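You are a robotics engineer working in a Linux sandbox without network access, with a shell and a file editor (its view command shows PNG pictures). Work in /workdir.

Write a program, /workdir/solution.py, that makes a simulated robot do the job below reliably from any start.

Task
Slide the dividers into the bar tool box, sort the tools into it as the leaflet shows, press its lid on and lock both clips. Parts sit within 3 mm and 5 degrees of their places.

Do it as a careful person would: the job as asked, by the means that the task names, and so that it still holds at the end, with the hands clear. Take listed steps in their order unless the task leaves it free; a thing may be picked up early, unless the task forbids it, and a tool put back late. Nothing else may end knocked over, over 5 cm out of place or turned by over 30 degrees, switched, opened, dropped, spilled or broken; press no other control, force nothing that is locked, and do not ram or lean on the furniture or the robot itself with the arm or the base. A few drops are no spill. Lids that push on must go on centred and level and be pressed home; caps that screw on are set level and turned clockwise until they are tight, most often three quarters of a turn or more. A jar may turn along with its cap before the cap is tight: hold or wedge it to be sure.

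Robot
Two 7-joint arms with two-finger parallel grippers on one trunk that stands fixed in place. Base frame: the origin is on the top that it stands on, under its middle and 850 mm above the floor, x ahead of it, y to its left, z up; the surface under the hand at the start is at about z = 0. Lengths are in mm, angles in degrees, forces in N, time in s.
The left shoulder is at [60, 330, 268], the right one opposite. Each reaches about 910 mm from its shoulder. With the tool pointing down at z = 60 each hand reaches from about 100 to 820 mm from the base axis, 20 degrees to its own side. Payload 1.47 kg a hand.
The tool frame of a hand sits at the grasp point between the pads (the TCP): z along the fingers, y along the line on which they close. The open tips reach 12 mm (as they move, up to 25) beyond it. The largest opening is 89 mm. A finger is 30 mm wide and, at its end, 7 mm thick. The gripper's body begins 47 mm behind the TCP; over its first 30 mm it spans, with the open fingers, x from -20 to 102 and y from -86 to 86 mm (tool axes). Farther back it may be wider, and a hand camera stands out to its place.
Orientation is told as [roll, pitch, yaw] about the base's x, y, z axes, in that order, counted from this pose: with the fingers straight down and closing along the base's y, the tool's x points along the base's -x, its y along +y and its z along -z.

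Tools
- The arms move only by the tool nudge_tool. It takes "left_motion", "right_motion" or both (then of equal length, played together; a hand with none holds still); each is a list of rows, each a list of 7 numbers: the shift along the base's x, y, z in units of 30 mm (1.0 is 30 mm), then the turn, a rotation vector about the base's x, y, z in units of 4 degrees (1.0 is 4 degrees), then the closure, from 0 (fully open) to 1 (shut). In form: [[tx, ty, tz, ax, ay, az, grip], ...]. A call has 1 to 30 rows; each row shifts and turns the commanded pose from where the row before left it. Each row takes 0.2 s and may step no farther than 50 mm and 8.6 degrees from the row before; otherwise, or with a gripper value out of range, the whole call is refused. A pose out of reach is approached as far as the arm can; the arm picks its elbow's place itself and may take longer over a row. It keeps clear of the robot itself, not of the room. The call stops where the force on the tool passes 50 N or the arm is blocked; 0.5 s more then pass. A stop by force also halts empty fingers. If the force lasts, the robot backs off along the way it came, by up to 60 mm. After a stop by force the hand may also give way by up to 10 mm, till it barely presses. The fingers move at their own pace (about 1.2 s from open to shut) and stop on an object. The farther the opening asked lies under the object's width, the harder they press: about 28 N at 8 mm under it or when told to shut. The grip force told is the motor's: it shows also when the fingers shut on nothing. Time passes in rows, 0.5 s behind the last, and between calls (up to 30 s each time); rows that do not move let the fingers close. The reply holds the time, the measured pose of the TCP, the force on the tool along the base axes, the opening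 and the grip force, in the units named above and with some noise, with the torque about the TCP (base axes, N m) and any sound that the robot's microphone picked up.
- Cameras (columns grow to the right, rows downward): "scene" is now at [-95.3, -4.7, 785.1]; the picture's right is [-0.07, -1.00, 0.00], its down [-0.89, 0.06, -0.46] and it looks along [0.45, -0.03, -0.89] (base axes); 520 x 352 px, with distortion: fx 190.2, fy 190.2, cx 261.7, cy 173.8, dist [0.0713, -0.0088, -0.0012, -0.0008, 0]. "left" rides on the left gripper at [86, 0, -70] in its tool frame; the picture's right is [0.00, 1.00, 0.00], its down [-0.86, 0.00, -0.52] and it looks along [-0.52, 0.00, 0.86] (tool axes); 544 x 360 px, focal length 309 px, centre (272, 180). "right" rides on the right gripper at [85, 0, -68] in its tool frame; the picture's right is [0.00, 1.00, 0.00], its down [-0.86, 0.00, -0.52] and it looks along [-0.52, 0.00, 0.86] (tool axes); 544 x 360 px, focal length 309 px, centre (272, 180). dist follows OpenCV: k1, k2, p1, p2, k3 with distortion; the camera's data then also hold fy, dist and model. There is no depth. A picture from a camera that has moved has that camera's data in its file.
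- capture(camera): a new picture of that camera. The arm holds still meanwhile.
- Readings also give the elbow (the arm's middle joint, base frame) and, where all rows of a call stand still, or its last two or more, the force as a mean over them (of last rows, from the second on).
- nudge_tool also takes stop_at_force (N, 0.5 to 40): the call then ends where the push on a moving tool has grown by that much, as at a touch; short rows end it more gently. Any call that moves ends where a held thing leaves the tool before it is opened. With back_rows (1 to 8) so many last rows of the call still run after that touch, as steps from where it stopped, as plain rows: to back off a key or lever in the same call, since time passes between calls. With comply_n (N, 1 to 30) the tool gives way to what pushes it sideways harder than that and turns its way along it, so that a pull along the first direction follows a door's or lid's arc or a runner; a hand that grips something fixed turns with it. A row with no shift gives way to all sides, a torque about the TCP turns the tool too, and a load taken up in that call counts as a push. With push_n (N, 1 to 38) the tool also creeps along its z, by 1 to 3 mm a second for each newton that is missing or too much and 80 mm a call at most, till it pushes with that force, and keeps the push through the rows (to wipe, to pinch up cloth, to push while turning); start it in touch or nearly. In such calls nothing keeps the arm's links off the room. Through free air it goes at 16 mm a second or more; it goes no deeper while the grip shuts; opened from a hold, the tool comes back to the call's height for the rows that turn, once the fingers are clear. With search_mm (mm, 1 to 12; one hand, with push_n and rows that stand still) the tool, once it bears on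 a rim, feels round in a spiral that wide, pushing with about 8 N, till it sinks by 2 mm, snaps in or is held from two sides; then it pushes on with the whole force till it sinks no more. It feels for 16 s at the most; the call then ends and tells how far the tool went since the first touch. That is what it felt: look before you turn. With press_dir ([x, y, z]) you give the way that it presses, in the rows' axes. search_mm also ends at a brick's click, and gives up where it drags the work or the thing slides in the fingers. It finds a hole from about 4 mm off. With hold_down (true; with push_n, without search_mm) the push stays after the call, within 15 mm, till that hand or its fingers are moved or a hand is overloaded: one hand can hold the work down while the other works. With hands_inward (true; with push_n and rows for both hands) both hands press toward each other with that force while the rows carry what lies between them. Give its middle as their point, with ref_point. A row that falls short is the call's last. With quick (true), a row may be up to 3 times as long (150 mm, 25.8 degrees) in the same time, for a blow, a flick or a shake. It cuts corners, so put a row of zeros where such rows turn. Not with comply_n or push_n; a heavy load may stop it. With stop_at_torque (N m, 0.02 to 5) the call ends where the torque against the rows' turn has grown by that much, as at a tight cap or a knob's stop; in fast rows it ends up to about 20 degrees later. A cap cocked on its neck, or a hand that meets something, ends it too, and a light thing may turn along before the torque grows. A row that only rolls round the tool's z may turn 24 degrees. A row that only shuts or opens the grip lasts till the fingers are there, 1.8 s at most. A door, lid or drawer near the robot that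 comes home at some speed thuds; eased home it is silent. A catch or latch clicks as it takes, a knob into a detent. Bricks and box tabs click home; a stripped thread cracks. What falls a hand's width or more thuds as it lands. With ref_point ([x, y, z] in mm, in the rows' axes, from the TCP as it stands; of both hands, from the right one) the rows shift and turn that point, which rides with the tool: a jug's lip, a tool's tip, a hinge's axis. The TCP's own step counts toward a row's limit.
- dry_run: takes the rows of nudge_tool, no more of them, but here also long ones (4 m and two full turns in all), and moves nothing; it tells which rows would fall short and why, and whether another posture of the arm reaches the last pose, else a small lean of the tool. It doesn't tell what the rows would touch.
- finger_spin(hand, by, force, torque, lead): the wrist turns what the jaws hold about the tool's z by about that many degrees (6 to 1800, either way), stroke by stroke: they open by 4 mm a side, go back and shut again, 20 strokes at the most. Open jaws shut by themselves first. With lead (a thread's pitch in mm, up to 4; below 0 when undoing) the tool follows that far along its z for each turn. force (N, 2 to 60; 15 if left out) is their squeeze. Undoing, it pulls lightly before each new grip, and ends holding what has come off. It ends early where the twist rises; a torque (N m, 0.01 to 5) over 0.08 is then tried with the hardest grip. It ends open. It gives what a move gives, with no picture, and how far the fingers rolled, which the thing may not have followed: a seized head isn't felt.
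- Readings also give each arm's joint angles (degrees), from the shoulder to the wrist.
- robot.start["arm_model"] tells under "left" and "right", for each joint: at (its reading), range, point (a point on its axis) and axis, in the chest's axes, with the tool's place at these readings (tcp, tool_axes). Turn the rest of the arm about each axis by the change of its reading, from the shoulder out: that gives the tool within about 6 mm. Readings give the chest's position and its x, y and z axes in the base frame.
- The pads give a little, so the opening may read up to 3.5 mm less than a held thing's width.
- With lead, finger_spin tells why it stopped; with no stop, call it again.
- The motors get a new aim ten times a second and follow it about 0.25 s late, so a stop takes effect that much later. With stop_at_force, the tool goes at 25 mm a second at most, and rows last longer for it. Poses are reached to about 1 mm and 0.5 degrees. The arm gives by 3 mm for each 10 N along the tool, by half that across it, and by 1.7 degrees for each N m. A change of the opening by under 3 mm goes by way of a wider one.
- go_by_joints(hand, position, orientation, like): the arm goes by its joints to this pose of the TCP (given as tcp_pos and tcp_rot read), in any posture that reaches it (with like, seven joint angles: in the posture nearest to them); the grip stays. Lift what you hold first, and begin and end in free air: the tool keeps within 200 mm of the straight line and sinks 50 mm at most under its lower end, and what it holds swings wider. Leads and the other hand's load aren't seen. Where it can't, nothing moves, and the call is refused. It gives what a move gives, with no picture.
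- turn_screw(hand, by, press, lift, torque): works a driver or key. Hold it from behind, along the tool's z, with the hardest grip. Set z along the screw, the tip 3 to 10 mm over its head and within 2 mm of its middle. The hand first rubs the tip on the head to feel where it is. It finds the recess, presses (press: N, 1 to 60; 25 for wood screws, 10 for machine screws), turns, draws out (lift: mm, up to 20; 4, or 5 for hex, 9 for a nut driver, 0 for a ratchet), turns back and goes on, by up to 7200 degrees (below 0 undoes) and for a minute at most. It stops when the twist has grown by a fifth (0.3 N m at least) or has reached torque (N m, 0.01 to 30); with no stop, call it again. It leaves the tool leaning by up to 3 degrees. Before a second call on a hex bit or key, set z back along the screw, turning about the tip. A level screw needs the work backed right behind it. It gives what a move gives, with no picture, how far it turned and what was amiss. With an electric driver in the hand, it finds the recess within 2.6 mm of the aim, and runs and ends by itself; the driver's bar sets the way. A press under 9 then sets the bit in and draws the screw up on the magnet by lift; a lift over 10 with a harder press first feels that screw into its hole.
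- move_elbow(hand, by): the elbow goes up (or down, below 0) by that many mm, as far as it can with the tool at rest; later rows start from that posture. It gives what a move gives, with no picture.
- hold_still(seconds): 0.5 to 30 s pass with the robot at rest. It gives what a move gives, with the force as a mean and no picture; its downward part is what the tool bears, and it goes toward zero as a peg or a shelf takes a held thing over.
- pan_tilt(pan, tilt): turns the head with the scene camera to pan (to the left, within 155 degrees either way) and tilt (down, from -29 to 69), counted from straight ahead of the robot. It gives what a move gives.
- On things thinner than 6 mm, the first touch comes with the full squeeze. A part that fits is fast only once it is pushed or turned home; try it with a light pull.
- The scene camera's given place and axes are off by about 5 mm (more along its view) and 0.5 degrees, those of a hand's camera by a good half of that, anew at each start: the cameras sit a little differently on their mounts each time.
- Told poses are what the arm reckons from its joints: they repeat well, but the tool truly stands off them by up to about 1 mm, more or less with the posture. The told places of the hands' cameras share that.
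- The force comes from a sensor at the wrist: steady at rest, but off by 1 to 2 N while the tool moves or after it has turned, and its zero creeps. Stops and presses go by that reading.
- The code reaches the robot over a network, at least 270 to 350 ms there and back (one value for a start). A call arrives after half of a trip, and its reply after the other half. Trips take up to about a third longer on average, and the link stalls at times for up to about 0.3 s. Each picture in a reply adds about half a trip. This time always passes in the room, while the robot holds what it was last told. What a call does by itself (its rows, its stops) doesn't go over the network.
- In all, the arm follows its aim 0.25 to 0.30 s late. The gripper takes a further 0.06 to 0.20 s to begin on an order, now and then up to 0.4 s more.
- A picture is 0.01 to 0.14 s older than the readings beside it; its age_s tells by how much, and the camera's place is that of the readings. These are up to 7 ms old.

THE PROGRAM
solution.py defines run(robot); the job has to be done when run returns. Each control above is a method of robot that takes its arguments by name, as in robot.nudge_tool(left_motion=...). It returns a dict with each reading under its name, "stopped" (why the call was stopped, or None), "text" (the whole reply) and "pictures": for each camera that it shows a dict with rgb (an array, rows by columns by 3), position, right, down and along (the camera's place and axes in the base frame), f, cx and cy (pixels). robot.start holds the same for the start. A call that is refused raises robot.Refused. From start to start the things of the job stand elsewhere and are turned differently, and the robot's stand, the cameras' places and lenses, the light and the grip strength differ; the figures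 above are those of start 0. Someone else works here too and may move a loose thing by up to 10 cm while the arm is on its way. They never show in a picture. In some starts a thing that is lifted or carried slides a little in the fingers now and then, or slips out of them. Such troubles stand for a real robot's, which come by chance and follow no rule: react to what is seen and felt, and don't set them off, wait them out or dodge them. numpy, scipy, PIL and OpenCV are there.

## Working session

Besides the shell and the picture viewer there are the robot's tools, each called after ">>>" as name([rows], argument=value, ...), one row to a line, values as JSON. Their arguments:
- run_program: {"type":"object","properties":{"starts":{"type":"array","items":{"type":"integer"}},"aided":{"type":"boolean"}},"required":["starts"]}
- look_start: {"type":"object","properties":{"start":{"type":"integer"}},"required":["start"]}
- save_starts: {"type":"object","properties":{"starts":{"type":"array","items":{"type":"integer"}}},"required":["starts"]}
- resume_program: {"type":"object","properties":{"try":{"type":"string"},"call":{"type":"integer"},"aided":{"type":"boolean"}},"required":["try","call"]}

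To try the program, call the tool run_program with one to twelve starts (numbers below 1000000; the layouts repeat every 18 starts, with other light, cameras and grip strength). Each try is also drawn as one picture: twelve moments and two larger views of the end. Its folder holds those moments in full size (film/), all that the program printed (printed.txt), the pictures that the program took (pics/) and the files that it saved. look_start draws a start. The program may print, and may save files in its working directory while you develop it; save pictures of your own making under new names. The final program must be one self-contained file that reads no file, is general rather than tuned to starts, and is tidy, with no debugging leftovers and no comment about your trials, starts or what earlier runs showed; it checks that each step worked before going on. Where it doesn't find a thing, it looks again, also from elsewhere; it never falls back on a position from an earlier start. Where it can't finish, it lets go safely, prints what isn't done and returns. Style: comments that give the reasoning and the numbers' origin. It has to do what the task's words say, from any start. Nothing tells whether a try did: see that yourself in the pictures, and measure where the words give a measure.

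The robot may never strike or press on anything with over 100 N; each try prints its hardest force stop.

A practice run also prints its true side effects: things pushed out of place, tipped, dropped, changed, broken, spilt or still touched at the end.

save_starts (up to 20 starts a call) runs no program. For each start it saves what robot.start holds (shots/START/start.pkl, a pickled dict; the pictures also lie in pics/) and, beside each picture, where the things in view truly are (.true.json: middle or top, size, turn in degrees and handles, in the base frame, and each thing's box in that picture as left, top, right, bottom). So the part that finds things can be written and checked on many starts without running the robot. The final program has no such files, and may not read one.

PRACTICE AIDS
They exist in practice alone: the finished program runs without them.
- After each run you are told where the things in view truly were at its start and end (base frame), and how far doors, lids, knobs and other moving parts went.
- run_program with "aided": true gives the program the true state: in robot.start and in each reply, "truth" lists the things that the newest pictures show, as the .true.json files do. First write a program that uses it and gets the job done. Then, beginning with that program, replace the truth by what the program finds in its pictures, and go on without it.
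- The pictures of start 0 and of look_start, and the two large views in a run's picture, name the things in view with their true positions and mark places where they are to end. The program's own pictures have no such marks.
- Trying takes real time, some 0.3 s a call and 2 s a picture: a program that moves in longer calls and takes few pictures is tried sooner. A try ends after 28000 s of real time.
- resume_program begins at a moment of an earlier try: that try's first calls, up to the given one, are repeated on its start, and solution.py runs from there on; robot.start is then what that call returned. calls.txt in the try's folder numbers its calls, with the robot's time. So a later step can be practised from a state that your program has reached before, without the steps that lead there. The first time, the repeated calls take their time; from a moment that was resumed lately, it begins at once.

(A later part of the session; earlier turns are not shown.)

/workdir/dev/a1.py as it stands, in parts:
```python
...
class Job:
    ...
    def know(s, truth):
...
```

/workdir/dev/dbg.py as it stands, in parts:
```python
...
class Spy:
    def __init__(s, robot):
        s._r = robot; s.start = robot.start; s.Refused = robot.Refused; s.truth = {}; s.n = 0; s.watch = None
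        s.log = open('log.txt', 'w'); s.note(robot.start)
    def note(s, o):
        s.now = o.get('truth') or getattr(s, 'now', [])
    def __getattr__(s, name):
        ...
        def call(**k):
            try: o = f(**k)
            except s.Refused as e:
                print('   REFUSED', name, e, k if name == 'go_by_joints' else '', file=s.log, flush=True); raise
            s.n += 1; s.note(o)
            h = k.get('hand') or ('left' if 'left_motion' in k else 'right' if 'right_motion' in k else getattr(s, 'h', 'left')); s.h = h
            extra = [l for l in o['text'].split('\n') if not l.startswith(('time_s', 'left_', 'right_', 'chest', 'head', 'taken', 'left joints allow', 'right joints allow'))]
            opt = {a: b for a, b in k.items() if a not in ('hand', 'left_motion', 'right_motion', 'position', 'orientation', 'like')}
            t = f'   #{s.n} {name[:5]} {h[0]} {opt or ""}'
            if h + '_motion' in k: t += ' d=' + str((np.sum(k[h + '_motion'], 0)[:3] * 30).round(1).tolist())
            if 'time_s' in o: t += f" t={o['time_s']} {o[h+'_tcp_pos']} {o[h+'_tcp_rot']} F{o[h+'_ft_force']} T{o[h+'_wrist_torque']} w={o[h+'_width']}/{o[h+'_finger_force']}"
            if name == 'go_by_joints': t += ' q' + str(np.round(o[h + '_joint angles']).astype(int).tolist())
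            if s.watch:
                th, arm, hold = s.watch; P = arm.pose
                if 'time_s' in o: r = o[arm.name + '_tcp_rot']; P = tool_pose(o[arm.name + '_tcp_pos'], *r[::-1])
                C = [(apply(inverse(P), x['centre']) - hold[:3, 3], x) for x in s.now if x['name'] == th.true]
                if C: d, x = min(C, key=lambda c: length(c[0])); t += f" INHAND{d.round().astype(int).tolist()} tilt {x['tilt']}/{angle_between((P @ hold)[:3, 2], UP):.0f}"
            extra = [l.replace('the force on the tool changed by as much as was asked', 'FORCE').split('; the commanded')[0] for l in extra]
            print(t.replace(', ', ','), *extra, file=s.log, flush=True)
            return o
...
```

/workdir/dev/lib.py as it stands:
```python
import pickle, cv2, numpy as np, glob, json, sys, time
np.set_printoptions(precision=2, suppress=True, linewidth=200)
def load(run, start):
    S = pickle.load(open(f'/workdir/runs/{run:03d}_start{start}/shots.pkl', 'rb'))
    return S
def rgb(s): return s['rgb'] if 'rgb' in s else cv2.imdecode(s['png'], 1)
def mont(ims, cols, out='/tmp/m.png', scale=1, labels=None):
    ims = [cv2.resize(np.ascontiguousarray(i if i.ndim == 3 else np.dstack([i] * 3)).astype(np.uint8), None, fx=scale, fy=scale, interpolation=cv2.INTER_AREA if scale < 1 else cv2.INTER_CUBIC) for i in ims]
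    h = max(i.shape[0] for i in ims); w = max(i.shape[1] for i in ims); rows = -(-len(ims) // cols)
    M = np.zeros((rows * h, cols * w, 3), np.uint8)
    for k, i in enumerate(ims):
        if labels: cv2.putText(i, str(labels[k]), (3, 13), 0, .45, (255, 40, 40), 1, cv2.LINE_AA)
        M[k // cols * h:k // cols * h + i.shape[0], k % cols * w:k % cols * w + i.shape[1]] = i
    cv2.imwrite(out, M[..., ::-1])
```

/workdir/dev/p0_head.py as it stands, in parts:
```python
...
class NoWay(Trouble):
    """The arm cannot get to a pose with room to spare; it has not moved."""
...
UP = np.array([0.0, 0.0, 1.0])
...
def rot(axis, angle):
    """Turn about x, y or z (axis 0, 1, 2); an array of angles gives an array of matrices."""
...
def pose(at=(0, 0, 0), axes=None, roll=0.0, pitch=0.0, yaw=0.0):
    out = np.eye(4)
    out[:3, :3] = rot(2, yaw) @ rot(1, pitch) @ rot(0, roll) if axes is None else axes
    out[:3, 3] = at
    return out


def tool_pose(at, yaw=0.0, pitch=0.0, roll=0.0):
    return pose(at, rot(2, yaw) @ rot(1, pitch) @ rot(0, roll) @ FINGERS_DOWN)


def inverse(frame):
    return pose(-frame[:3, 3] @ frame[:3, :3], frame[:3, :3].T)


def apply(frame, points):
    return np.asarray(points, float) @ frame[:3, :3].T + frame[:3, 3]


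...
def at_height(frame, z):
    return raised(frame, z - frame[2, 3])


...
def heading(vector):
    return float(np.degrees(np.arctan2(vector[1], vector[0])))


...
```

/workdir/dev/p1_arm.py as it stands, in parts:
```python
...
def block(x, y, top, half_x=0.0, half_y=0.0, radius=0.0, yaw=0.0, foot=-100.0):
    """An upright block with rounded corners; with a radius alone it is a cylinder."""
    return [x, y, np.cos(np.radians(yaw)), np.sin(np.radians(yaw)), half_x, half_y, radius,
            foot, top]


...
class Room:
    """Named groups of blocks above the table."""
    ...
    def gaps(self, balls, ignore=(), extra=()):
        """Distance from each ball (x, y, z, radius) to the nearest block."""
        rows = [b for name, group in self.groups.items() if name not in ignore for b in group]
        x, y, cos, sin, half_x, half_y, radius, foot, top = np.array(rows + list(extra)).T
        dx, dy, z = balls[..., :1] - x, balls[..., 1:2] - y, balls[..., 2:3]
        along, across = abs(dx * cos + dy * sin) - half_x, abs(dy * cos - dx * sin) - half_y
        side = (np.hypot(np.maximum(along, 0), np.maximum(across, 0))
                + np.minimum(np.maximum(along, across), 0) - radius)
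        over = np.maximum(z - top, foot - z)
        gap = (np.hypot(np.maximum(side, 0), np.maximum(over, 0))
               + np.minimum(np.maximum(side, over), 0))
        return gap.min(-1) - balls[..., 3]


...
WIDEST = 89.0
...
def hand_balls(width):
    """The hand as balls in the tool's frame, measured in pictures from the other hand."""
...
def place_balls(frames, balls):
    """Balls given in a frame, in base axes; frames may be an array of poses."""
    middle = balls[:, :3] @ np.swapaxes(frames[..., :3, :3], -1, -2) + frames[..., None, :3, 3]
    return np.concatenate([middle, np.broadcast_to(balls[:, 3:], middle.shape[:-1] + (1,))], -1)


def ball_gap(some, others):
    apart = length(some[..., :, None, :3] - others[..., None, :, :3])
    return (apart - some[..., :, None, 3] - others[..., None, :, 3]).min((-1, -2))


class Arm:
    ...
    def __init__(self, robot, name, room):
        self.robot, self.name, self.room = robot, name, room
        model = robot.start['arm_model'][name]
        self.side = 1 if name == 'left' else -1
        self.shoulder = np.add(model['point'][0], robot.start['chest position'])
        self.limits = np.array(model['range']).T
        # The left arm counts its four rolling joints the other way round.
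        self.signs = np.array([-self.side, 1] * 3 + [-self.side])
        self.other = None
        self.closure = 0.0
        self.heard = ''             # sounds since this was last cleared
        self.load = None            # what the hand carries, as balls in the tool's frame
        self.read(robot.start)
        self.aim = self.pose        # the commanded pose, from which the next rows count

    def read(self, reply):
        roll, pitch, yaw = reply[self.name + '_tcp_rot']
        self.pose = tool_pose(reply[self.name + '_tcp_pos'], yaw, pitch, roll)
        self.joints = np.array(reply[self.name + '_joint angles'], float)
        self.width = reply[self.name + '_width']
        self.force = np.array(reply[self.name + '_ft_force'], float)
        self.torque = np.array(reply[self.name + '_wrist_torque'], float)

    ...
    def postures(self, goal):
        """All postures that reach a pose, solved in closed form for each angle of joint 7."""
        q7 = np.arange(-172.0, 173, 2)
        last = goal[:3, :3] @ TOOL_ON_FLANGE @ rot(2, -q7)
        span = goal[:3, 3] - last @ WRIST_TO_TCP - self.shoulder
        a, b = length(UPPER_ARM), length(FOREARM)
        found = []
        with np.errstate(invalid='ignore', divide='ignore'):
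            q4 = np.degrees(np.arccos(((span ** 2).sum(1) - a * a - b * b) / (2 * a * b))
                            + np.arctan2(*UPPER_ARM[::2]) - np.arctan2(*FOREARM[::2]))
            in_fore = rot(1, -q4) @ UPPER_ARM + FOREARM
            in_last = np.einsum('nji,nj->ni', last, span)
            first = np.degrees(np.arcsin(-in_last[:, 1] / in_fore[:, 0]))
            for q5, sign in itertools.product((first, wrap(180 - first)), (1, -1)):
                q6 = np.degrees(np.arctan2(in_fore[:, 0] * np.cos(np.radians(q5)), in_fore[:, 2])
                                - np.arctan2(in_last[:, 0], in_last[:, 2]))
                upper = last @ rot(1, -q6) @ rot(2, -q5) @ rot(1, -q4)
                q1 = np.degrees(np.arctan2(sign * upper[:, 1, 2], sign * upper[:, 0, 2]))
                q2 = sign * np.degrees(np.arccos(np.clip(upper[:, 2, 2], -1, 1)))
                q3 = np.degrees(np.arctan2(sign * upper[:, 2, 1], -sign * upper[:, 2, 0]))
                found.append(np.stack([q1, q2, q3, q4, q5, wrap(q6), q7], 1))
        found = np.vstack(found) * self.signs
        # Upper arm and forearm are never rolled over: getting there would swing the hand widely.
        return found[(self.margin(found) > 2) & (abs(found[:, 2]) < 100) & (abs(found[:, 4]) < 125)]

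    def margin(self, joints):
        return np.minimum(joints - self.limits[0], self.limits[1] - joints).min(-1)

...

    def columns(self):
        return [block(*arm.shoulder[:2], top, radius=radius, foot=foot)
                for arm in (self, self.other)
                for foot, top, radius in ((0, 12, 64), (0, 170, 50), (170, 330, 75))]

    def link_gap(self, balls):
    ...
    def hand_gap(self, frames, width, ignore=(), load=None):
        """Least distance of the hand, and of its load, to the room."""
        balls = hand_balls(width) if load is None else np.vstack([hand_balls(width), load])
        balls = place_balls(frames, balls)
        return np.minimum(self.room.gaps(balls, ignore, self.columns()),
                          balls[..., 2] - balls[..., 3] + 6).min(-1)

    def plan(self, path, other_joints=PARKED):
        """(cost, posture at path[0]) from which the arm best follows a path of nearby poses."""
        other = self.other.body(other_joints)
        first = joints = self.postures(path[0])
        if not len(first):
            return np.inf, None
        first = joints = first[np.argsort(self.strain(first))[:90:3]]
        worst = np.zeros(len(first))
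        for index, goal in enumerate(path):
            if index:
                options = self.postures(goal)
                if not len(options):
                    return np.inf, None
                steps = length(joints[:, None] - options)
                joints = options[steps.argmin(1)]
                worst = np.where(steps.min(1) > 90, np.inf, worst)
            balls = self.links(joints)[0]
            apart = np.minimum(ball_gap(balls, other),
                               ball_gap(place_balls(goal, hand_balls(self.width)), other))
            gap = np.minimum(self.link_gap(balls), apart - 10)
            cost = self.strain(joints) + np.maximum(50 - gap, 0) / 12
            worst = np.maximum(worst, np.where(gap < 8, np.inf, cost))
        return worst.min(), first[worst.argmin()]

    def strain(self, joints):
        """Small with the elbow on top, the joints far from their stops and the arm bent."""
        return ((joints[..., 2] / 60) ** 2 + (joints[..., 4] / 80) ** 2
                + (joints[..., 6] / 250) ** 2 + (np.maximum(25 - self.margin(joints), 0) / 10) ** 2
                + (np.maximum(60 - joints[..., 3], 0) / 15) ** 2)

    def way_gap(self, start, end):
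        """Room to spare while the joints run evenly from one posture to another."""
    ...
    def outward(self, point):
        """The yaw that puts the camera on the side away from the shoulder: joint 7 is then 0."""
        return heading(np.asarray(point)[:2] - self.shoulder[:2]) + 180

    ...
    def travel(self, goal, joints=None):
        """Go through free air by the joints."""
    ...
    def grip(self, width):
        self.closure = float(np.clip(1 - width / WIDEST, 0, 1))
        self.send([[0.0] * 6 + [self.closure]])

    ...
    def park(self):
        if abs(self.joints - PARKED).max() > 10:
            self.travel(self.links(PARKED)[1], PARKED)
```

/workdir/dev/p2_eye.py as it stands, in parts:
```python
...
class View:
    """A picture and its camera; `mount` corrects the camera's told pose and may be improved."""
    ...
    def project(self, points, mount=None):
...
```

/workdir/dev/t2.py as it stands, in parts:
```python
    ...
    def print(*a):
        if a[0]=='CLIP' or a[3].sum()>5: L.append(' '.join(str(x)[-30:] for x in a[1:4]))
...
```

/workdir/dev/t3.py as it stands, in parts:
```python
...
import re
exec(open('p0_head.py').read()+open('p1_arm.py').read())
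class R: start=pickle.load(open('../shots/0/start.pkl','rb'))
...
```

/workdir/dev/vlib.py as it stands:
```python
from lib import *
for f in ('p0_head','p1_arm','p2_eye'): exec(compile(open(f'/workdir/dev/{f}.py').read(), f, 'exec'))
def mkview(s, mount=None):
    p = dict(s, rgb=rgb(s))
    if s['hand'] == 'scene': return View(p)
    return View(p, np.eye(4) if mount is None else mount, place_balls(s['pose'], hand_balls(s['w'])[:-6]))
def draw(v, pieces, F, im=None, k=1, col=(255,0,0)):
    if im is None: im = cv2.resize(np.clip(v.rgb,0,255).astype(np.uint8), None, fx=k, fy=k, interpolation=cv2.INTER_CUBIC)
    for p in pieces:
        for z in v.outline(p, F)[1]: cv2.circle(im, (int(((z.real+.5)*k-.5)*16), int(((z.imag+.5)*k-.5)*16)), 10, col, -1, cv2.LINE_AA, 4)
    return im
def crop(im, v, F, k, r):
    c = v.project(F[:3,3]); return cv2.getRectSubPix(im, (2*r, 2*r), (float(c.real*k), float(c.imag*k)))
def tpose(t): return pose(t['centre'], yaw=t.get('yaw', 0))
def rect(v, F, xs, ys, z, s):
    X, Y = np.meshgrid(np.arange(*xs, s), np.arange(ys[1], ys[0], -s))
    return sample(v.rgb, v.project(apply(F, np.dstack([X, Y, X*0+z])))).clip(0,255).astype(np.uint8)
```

```bash
cd /workdir/dev; python -c "
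from vlib import *
C=pickle.load(open('cal1.pkl','rb')); ims=[]
for st in (9,11):
    S=load(6,st); c=C[f'../runs/006_start{st}'][0]
    s=[s for s in S if s['tag']=='box']
    for k in (0,1,5):
        v=mkview(s[k]); F=at_height(tpose([t for t in s[k]['truth'] if t['name']=='bar tool box'][0]),0)
        im=draw(v,[],F,k=3); e=max((1,-1),key=lambda e:-abs(v.project(apply(F,[e*130,-35,70]))-v.centre+60j))
        ims.append(crop(im,v,F@pose([e*120,-35,70]),3,240))
mont(ims,3)
"
```

```text
Traceback (most recent call last):
  File "<string>", line 8, in <module>
    v=mkview(s[k]); F=at_height(tpose([t for t in s[k]['truth'] if t['name']=='bar tool box'][0]),0)
  File "/workdir/dev/vlib.py", line 6, in mkview
    return View(p, np.eye(4) if mount is None else mount, place_balls(s['pose'], hand_balls(s['w'])[:-6]))
                                                          ~~~~~~~~~~~^^^^^^^^^^^^^^^^^^^^^^^^^^^^^^^^^^^^
  File "p1_arm", line 76, in place_balls
TypeError: tuple indices must be integers or slices, not tuple
```

View /tmp/m.png

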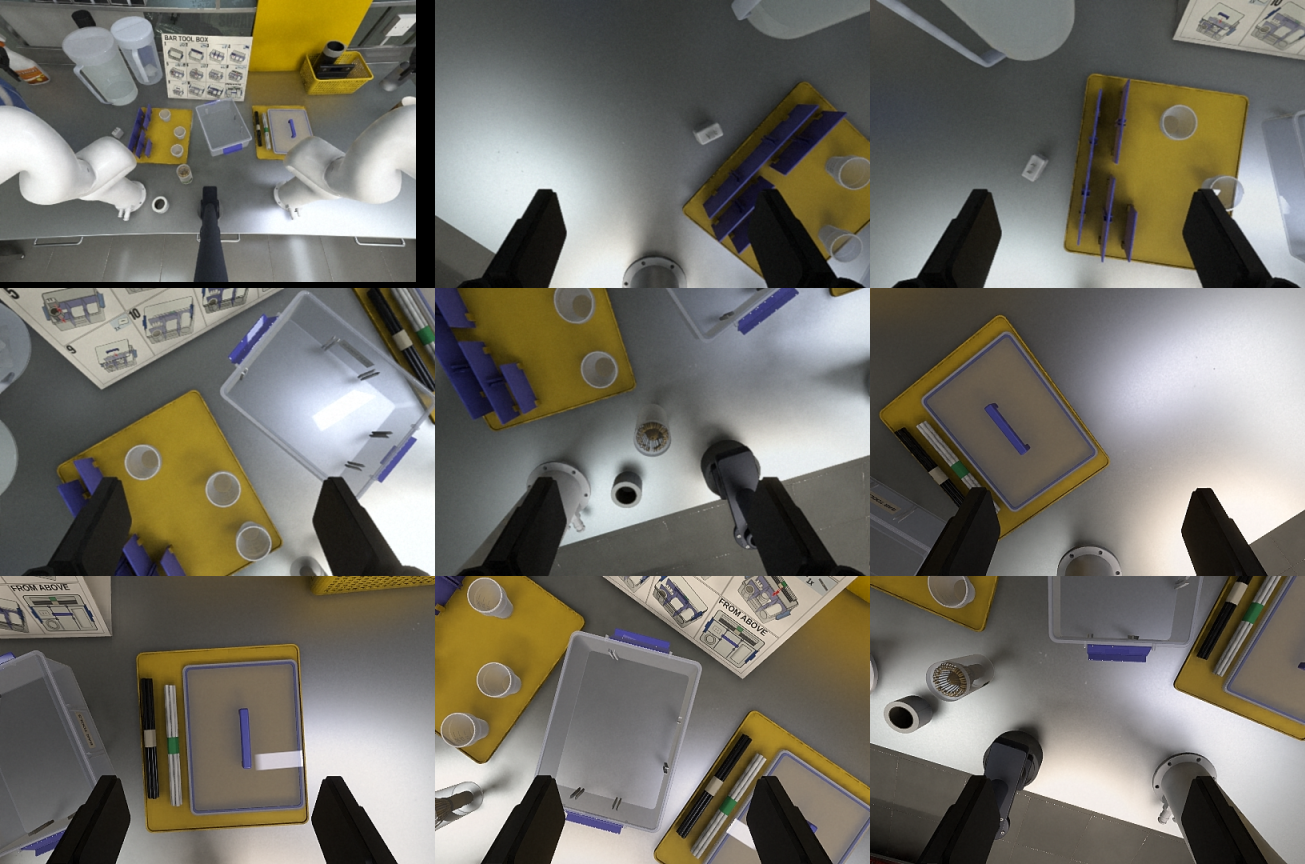

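```bash
cd /workdir/dev; sed -i '1a import os\nif os.path.exists("/tmp/m.png"): os.remove("/tmp/m.png")' lib.py
python - <<'EOF'
s=open('p1_arm.py').read()
s=s.replace("""        self.aim = self.pose        # the commanded pose, from which the next rows count
""","""        self.aim = self.pose        # the commanded pose, from which the next rows count
        self.camera = inverse(self.pose) @ View(robot.start['pictures'][name]).told
        self.mount = np.eye(4)      # from the camera's told pose to its true one
""")
s=s.replace("""        return found[(self.margin(found) > 2) & (abs(found[:, 2]) < 100) & (abs(found[:, 4]) < 125)]""",
"""        plain = (abs(found[:, [0, 2, 4]]) < (125, 100, 125)).all(1)
        return found[plain & (self.margin(found) > 2)]""")
s=s.replace("""        first = joints = self.postures(path[0])
        if not len(first):
            return np.inf, None
""","""        first = self.postures(path[0])
        hands = place_balls(np.array(path), hand_balls(WIDEST))
        # The robot lets a hand come no nearer than about 55 to the other arm's column.
        if not len(first) or Room.gaps_to(hands, self.other.column()).min() < 58:
            return np.inf, None
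""")
s=s.replace("""            apart = np.minimum(ball_gap(balls, other),
                               ball_gap(place_balls(goal, hand_balls(self.width)), other))""","""            apart = np.minimum(ball_gap(balls, other), ball_gap(hands[index], other))""")
s=s.replace("""    def columns(self):
        return [block(*arm.shoulder[:2], top, radius=radius, foot=foot)
                for arm in (self, self.other)
                for foot, top, radius in ((0, 12, 64), (0, 170, 50), (170, 330, 75))]
""","""    def column(self):
        return [block(*self.shoulder[:2], top, radius=radius, foot=foot)
                for foot, top, radius in ((0, 12, 64), (0, 170, 50), (170, 330, 75))]

    def columns(self):
        return self.column() + self.other.column()
""")
s=s.replace("""        x, y, cos, sin, half_x, half_y, radius, foot, top = np.array(rows + list(extra)).T
""","""        return self.gaps_to(balls, rows + list(extra))

    @staticmethod
    def gaps_to(balls, blocks):
        x, y, cos, sin, half_x, half_y, radius, foot, top = np.array(blocks).T
""")
s=s.replace("""                + (np.maximum(60 - joints[..., 3], 0) / 15) ** 2)""","""                + (np.maximum(60 - joints[..., 3], 0) / 15) ** 2
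                + (np.maximum(joints[..., 0] - 55, 0) / 25) ** 2
                + (np.minimum(joints[..., 5] - 15, 0) / 40) ** 2)""")
s=s.rstrip()+'''

    # Looking

    def view(self):
        picture = self.robot.capture(camera=self.name)['pictures'][self.name]
        hidden = hand_balls(self.width)[:-6]
        if self.load is not None:
            hidden = np.vstack([hidden, self.load])
        return View(picture, self.mount, place_balls(self.pose, hidden))

    def look(self, target, distance, spins=range(0, 360, 30), tilts=(0, 15, 30, 45)):
        """A picture of a point, from as straight above it as the room allows."""
        if self.load is None and self.width < WIDEST - 4:
            self.grip(WIDEST)
        self.other.park()
        for tilt in tilts:
            goals = np.array([pose(target, rot(2, toward) @ rot(1, tilt) @ rot(2, spin - toward))
                              @ pose(UP * distance, roll=180) @ inverse(self.camera)
                              for toward in (range(0, 360, 60) if tilt else [0]) for spin in spins])
            options = []
            for goal in goals[self.hand_gap(goals, self.width, load=self.load) > 25]:
                cost, joints = self.plan([goal])
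                if cost < 9:
                    options.append((cost + abs(joints - self.joints).max() / 100, goal, joints))
            for _, goal, joints in sorted(options, key=lambda option: option[0])[:3]:
                try:
                    self.travel(goal, joints)
                    return self.view()
                except NoWay:
                    continue
        raise NoWay(f'the {self.name} camera cannot be brought over {np.round(target)}')


'''
open('p1_arm.py','w').write(s)
s=open('dbg.py').read()
s=s.replace("""            s.n += 1; s.note(o)
""","""            s.n += 1; s.note(o)
            if 'time_s' in o: s.last = o
            if name == 'capture':
                c = k['camera']; p = dict(o['pictures'][c]); im = p.pop('rgb'); p.update(png=cv2.imencode('.png', im)[1], tag=s.tag, hand=c, truth=o.get('truth'), call=s.n)
                if c != 'scene': p.update(pose=tool_pose(s.last[c + '_tcp_pos'], *s.last[c + '_tcp_rot'][::-1]), w=s.last[c + '_width'])
                pickle.dump(p, s.shots); s.shots.flush()
""").replace("s.watch = None\n","s.watch = None; s.tag = ''; s.last = robot.start; s.shots = open('shots.pks', 'wb')\n",1)
open('dbg.py','w').write(s)
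s=open('lib.py').read()
s=s.replace("def load(run, start):\n","""def load(run, start):
    p = f'/workdir/runs/{run:03d}_start{start}/shots.pks'
    if os.path.exists(p):
        f = open(p, 'rb'); S = []
        while f.peek(1): S.append(pickle.load(f))
        return S
""")
open('lib.py','w').write(s)
EOF
cat > x10.py <<'EOF'
def run(robot):
    job = Job(robot); T = {}; L, R = job.arms
    for a in job.arms: a.park()
    robot.pan_tilt(pan=0, tilt=56); SPY.tag = 'scene'
    for t in robot.start['truth'] + robot.capture(camera='scene')['truth']: T[t['name'], tuple(t['centre'])] = t
    job.know(T.values())
    for a in (R, L):
        SPY.tag = 'survey'
        for x, y in ((340, 540), (430, 330), (450, 90), (270, 180), (120, 110)):
            try: a.look([x, a.side * y, 0], 430, spins=[a.outward([x, a.side * y]) + 90 + d for d in (0, 30, -30)])
            except NoWay as e: print('TROUBLE', e)
            for t in SPY.now: T[t['name'], tuple(t['centre'])] = t
    pickle.dump(list(T.values()), open('truth.pkl', 'wb')); job.know(T.values())
    y = heading(job.box[:, 0])
    for a in (L, R):
        SPY.tag = 'cal'
        for u, d, sp in ((-90, 340, 0), (0, 270, 0), (0, 270, 180), (90, 340, 180)):
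            try: a.look(apply(job.box, [u, 0, 50]), d, spins=[y + sp])
            except NoWay as e: print('TROUBLE', e)
        for n, t in job.things.items():
            if (t.pose[1, 3] > 0) == (a is L):
                SPY.tag = 'close ' + n
                try: a.look(t.pose[:3, 3] + UP * t.half[2], 170 + .6 * t.half[0])
                except NoWay as e: print('TROUBLE', e)
def finish(): pass
EOF
cat p0_head.py p2_eye.py p1_arm.py a1.py x10.py dbg.py > ../solution.py; python -c "
import pickle; print(pickle.load(open('../shots/0/start.pkl','rb'))['pictures'].keys())"; df -h /workdir | tail -1
```

```text
dict_keys(['scene', 'right', 'left'])
/dev/vda        252G  2.3G   79G   3% /
```

>>> run_program(starts=[18,19], aided=true)

```text
start 18: the program ran to its end; ended at 127 s after 74 calls; force stops 0; side effects: none; picture: runs/018_start18/film.png
truly, at the start (base frame, mm): bar tool box middle [333.0, -66.0, 43.0], turned -90.0 degrees; long divider middle [345.0, 371.0, 34.0], turned 0.0 degrees; cross divider middle [420.0, 331.0, 34.0], turned 0.0 degrees; cross divider middle [270.0, 331.0, 34.0], turned 0.0 degrees; short divider middle [250.0, 291.0, 34.0], turned 0.0 degrees; sticker roll middle [270.0, 237.0, 26.0], turned -90.0 degrees; spare charger middle [511.0, 55.0, 29.0], turned 47.0 degrees; cased whisk middle [564.0, 282.0, 53.0], turned -8.0 degrees; straw bundle middle [336.0, -253.0, 15.0], turned -5.0 degrees; straw bundle middle [319.0, -290.0, 15.0], turned -5.0 degrees; small measuring cup middle [87.0, 31.0, 24.0], turned -180.0 degrees; small measuring cup middle [301.0, 447.0, 24.0], turned 71.0 degrees; small measuring cup middle [461.0, 136.0, 30.0], turned -79.0 degrees; tool box lid middle [314.0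, -410.0, 24.0], turned -5.0 degrees; water pitcher lid middle [616.0, 488.0, 288.0], turned -111.0 degrees; sachet pitcher lid middle [760.0, 358.0, 258.0], turned -81.0 degrees
truly, at the end (base frame, mm): bar tool box middle [333.0, -66.0, 43.0], turned -90.0 degrees; long divider middle [345.0, 371.0, 34.0], turned 0.0 degrees; cross divider middle [420.0, 331.0, 34.0], turned 0.0 degrees; cross divider middle [270.0, 331.0, 34.0], turned 0.0 degrees; short divider middle [250.0, 291.0, 34.0], turned 0.0 degrees; sticker roll middle [270.0, 237.0, 26.0], turned -90.0 degrees; spare charger middle [511.0, 55.0, 29.0], turned 47.0 degrees; cased whisk middle [564.0, 282.0, 53.0], turned -8.0 degrees; straw bundle middle [336.0, -253.0, 15.0], turned -5.0 degrees; straw bundle middle [319.0, -290.0, 15.0], turned -5.0 degrees; small measuring cup middle [87.0, 31.0, 24.0], turned -180.0 degrees; small measuring cup middle [301.0, 447.0, 24.0], turned 71.0 degrees; small measuring cup middle [461.0, 136.0, 30.0], turned -79.0 degrees; tool box lid middle [314.0, -410.0, 24.0], turned -5.0 degrees; right lid clip middle [333.0, -204.0, 58.0], turned to 149.5 degrees (shut 0.0, open 150.0); right tool tray middle [317.0, -374.0, 5.0], turned -95.0 degrees
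truly, parts that move: right lid clip turns from 0 (shut) to 150 (open) degrees: 149.5 at the start, 149.5 to 149.5 on the way, 149.5 at the end; left lid clip turns from 0 (shut) to 150 (open) degrees: 149.5 at the start, 149.5 to 149.5 on the way, 149.5 at the end; middle bench drawer slides from 0 (shut) to 340 (open) mm: 0 at the start, 0 to 0 on the way, 0 at the end

start 19: the program ran to its end; ended at 111 s after 69 calls; force stops 0; side effects: none; picture: runs/018_start19/film.png
truly, at the start (base frame, mm): bar tool box middle [243.0, -99.0, 43.0], turned -4.0 degrees; long divider middle [345.0, 371.0, 34.0], turned 0.0 degrees; cross divider middle [420.0, 331.0, 34.0], turned 0.0 degrees; cross divider middle [270.0, 331.0, 34.0], turned 0.0 degrees; short divider middle [250.0, 291.0, 34.0], turned 0.0 degrees; sticker roll middle [116.0, 70.0, 20.0], turned 76.0 degrees; spare charger middle [267.0, 152.0, 35.0], turned -72.0 degrees; cased whisk middle [279.0, 489.0, 53.0], turned 59.0 degrees; straw bundle middle [433.0, -101.0, 9.0], turned -93.0 degrees; straw bundle middle [368.0, -292.0, 15.0], turned -4.0 degrees; small measuring cup middle [99.0, 206.0, 24.0], turned -113.0 degrees; small measuring cup middle [386.0, 55.0, 24.0], turned -8.0 degrees; small measuring cup middle [424.0, 237.0, 30.0], turned -102.0 degrees; tool box lid middle [365.0, -412.0, 24.0], turned -4.0 degrees; left tool tray middle [345.0, 255.0, 10.0], turned -90.0 degrees; right lid clip middle [381.0, -109.0, 58.0], turned to 149.6 degrees (shut 0.0, open 150.0)
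truly, at the end (base frame, mm): bar tool box middle [243.0, -99.0, 43.0], turned -4.0 degrees; long divider middle [345.0, 371.0, 34.0], turned 0.0 degrees; cross divider middle [420.0, 331.0, 34.0], turned 0.0 degrees; cross divider middle [270.0, 331.0, 34.0], turned 0.0 degrees; short divider middle [250.0, 291.0, 34.0], turned 0.0 degrees; sticker roll middle [116.0, 70.0, 20.0], turned 76.0 degrees; spare charger middle [267.0, 152.0, 35.0], turned -72.0 degrees; cased whisk middle [279.0, 489.0, 53.0], turned 59.0 degrees; straw bundle middle [433.0, -101.0, 9.0], turned -93.0 degrees; straw bundle middle [368.0, -292.0, 15.0], turned -4.0 degrees; small measuring cup middle [99.0, 206.0, 24.0], turned -113.0 degrees; small measuring cup middle [386.0, 55.0, 24.0], turned -8.0 degrees; small measuring cup middle [424.0, 237.0, 30.0], turned -102.0 degrees; tool box lid middle [365.0, -412.0, 24.0], turned -4.0 degrees; right lid clip middle [381.0, -109.0, 58.0], turned to 149.6 degrees (shut 0.0, open 150.0); tool box leaflet middle [624.0, 7.0, 133.0], turned -93.0 degrees
truly, parts that move: right lid clip turns from 0 (shut) to 150 (open) degrees: 149.6 at the start, 149.6 to 149.6 on the way, 149.6 at the end; left lid clip turns from 0 (shut) to 150 (open) degrees: 149.6 at the start, 149.6 to 149.6 on the way, 149.6 at the end; middle bench drawer slides from 0 (shut) to 340 (open) mm: 0 at the start, 0 to 0 on the way, 0 at the end
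```

```bash
cd /workdir/dev; grep -hE "TROUBLE|REFUSED|real" ../runs/018_start*/log.txt | cut -c1-150; python -c "
from vlib import *
ims=[]
S=load(18,18)
print([(s['tag'][:3],np.round(s['position']).astype(int).tolist(),int(heading(s['down']))) for s in S if s['tag'] in('survey',)][5:])
s=[s for s in S if s['tag']=='cal']
for k,e in ((1,-1),(4,-1)):
    v=mkview(s[k]); F=at_height(tpose([t for t in s[k]['truth'] if t['name']=='bar tool box'][0]),0)
    ims.append(crop(draw(v,[],F,k=2),v,F@pose([e*95,-35,70]),2,170))
for s in S:
    if s['tag'][6:] in('spare charger','cased whisk','small measuring cup0','lid','black straws','sticker roll'):
        v=mkview(s); F=v.told@pose([70,50,246] if 'lid' in s['tag'] else [0,0,200]); k=1.3 if 'str' in s['tag'] else 2.3; ims.append(crop(draw(v,[],F,k=k),v,F,k,170))
mont(ims,4)
"
```

```text
real 167 cpu 3
real 149 cpu 2
[('sur', [342, 541, 430], -143), ('sur', [432, 330, 430], 179), ('sur', [451, 91, 431], 148), ('sur', [271, 180, 431], 114), ('sur', [120, 110, 430], 75)]
```

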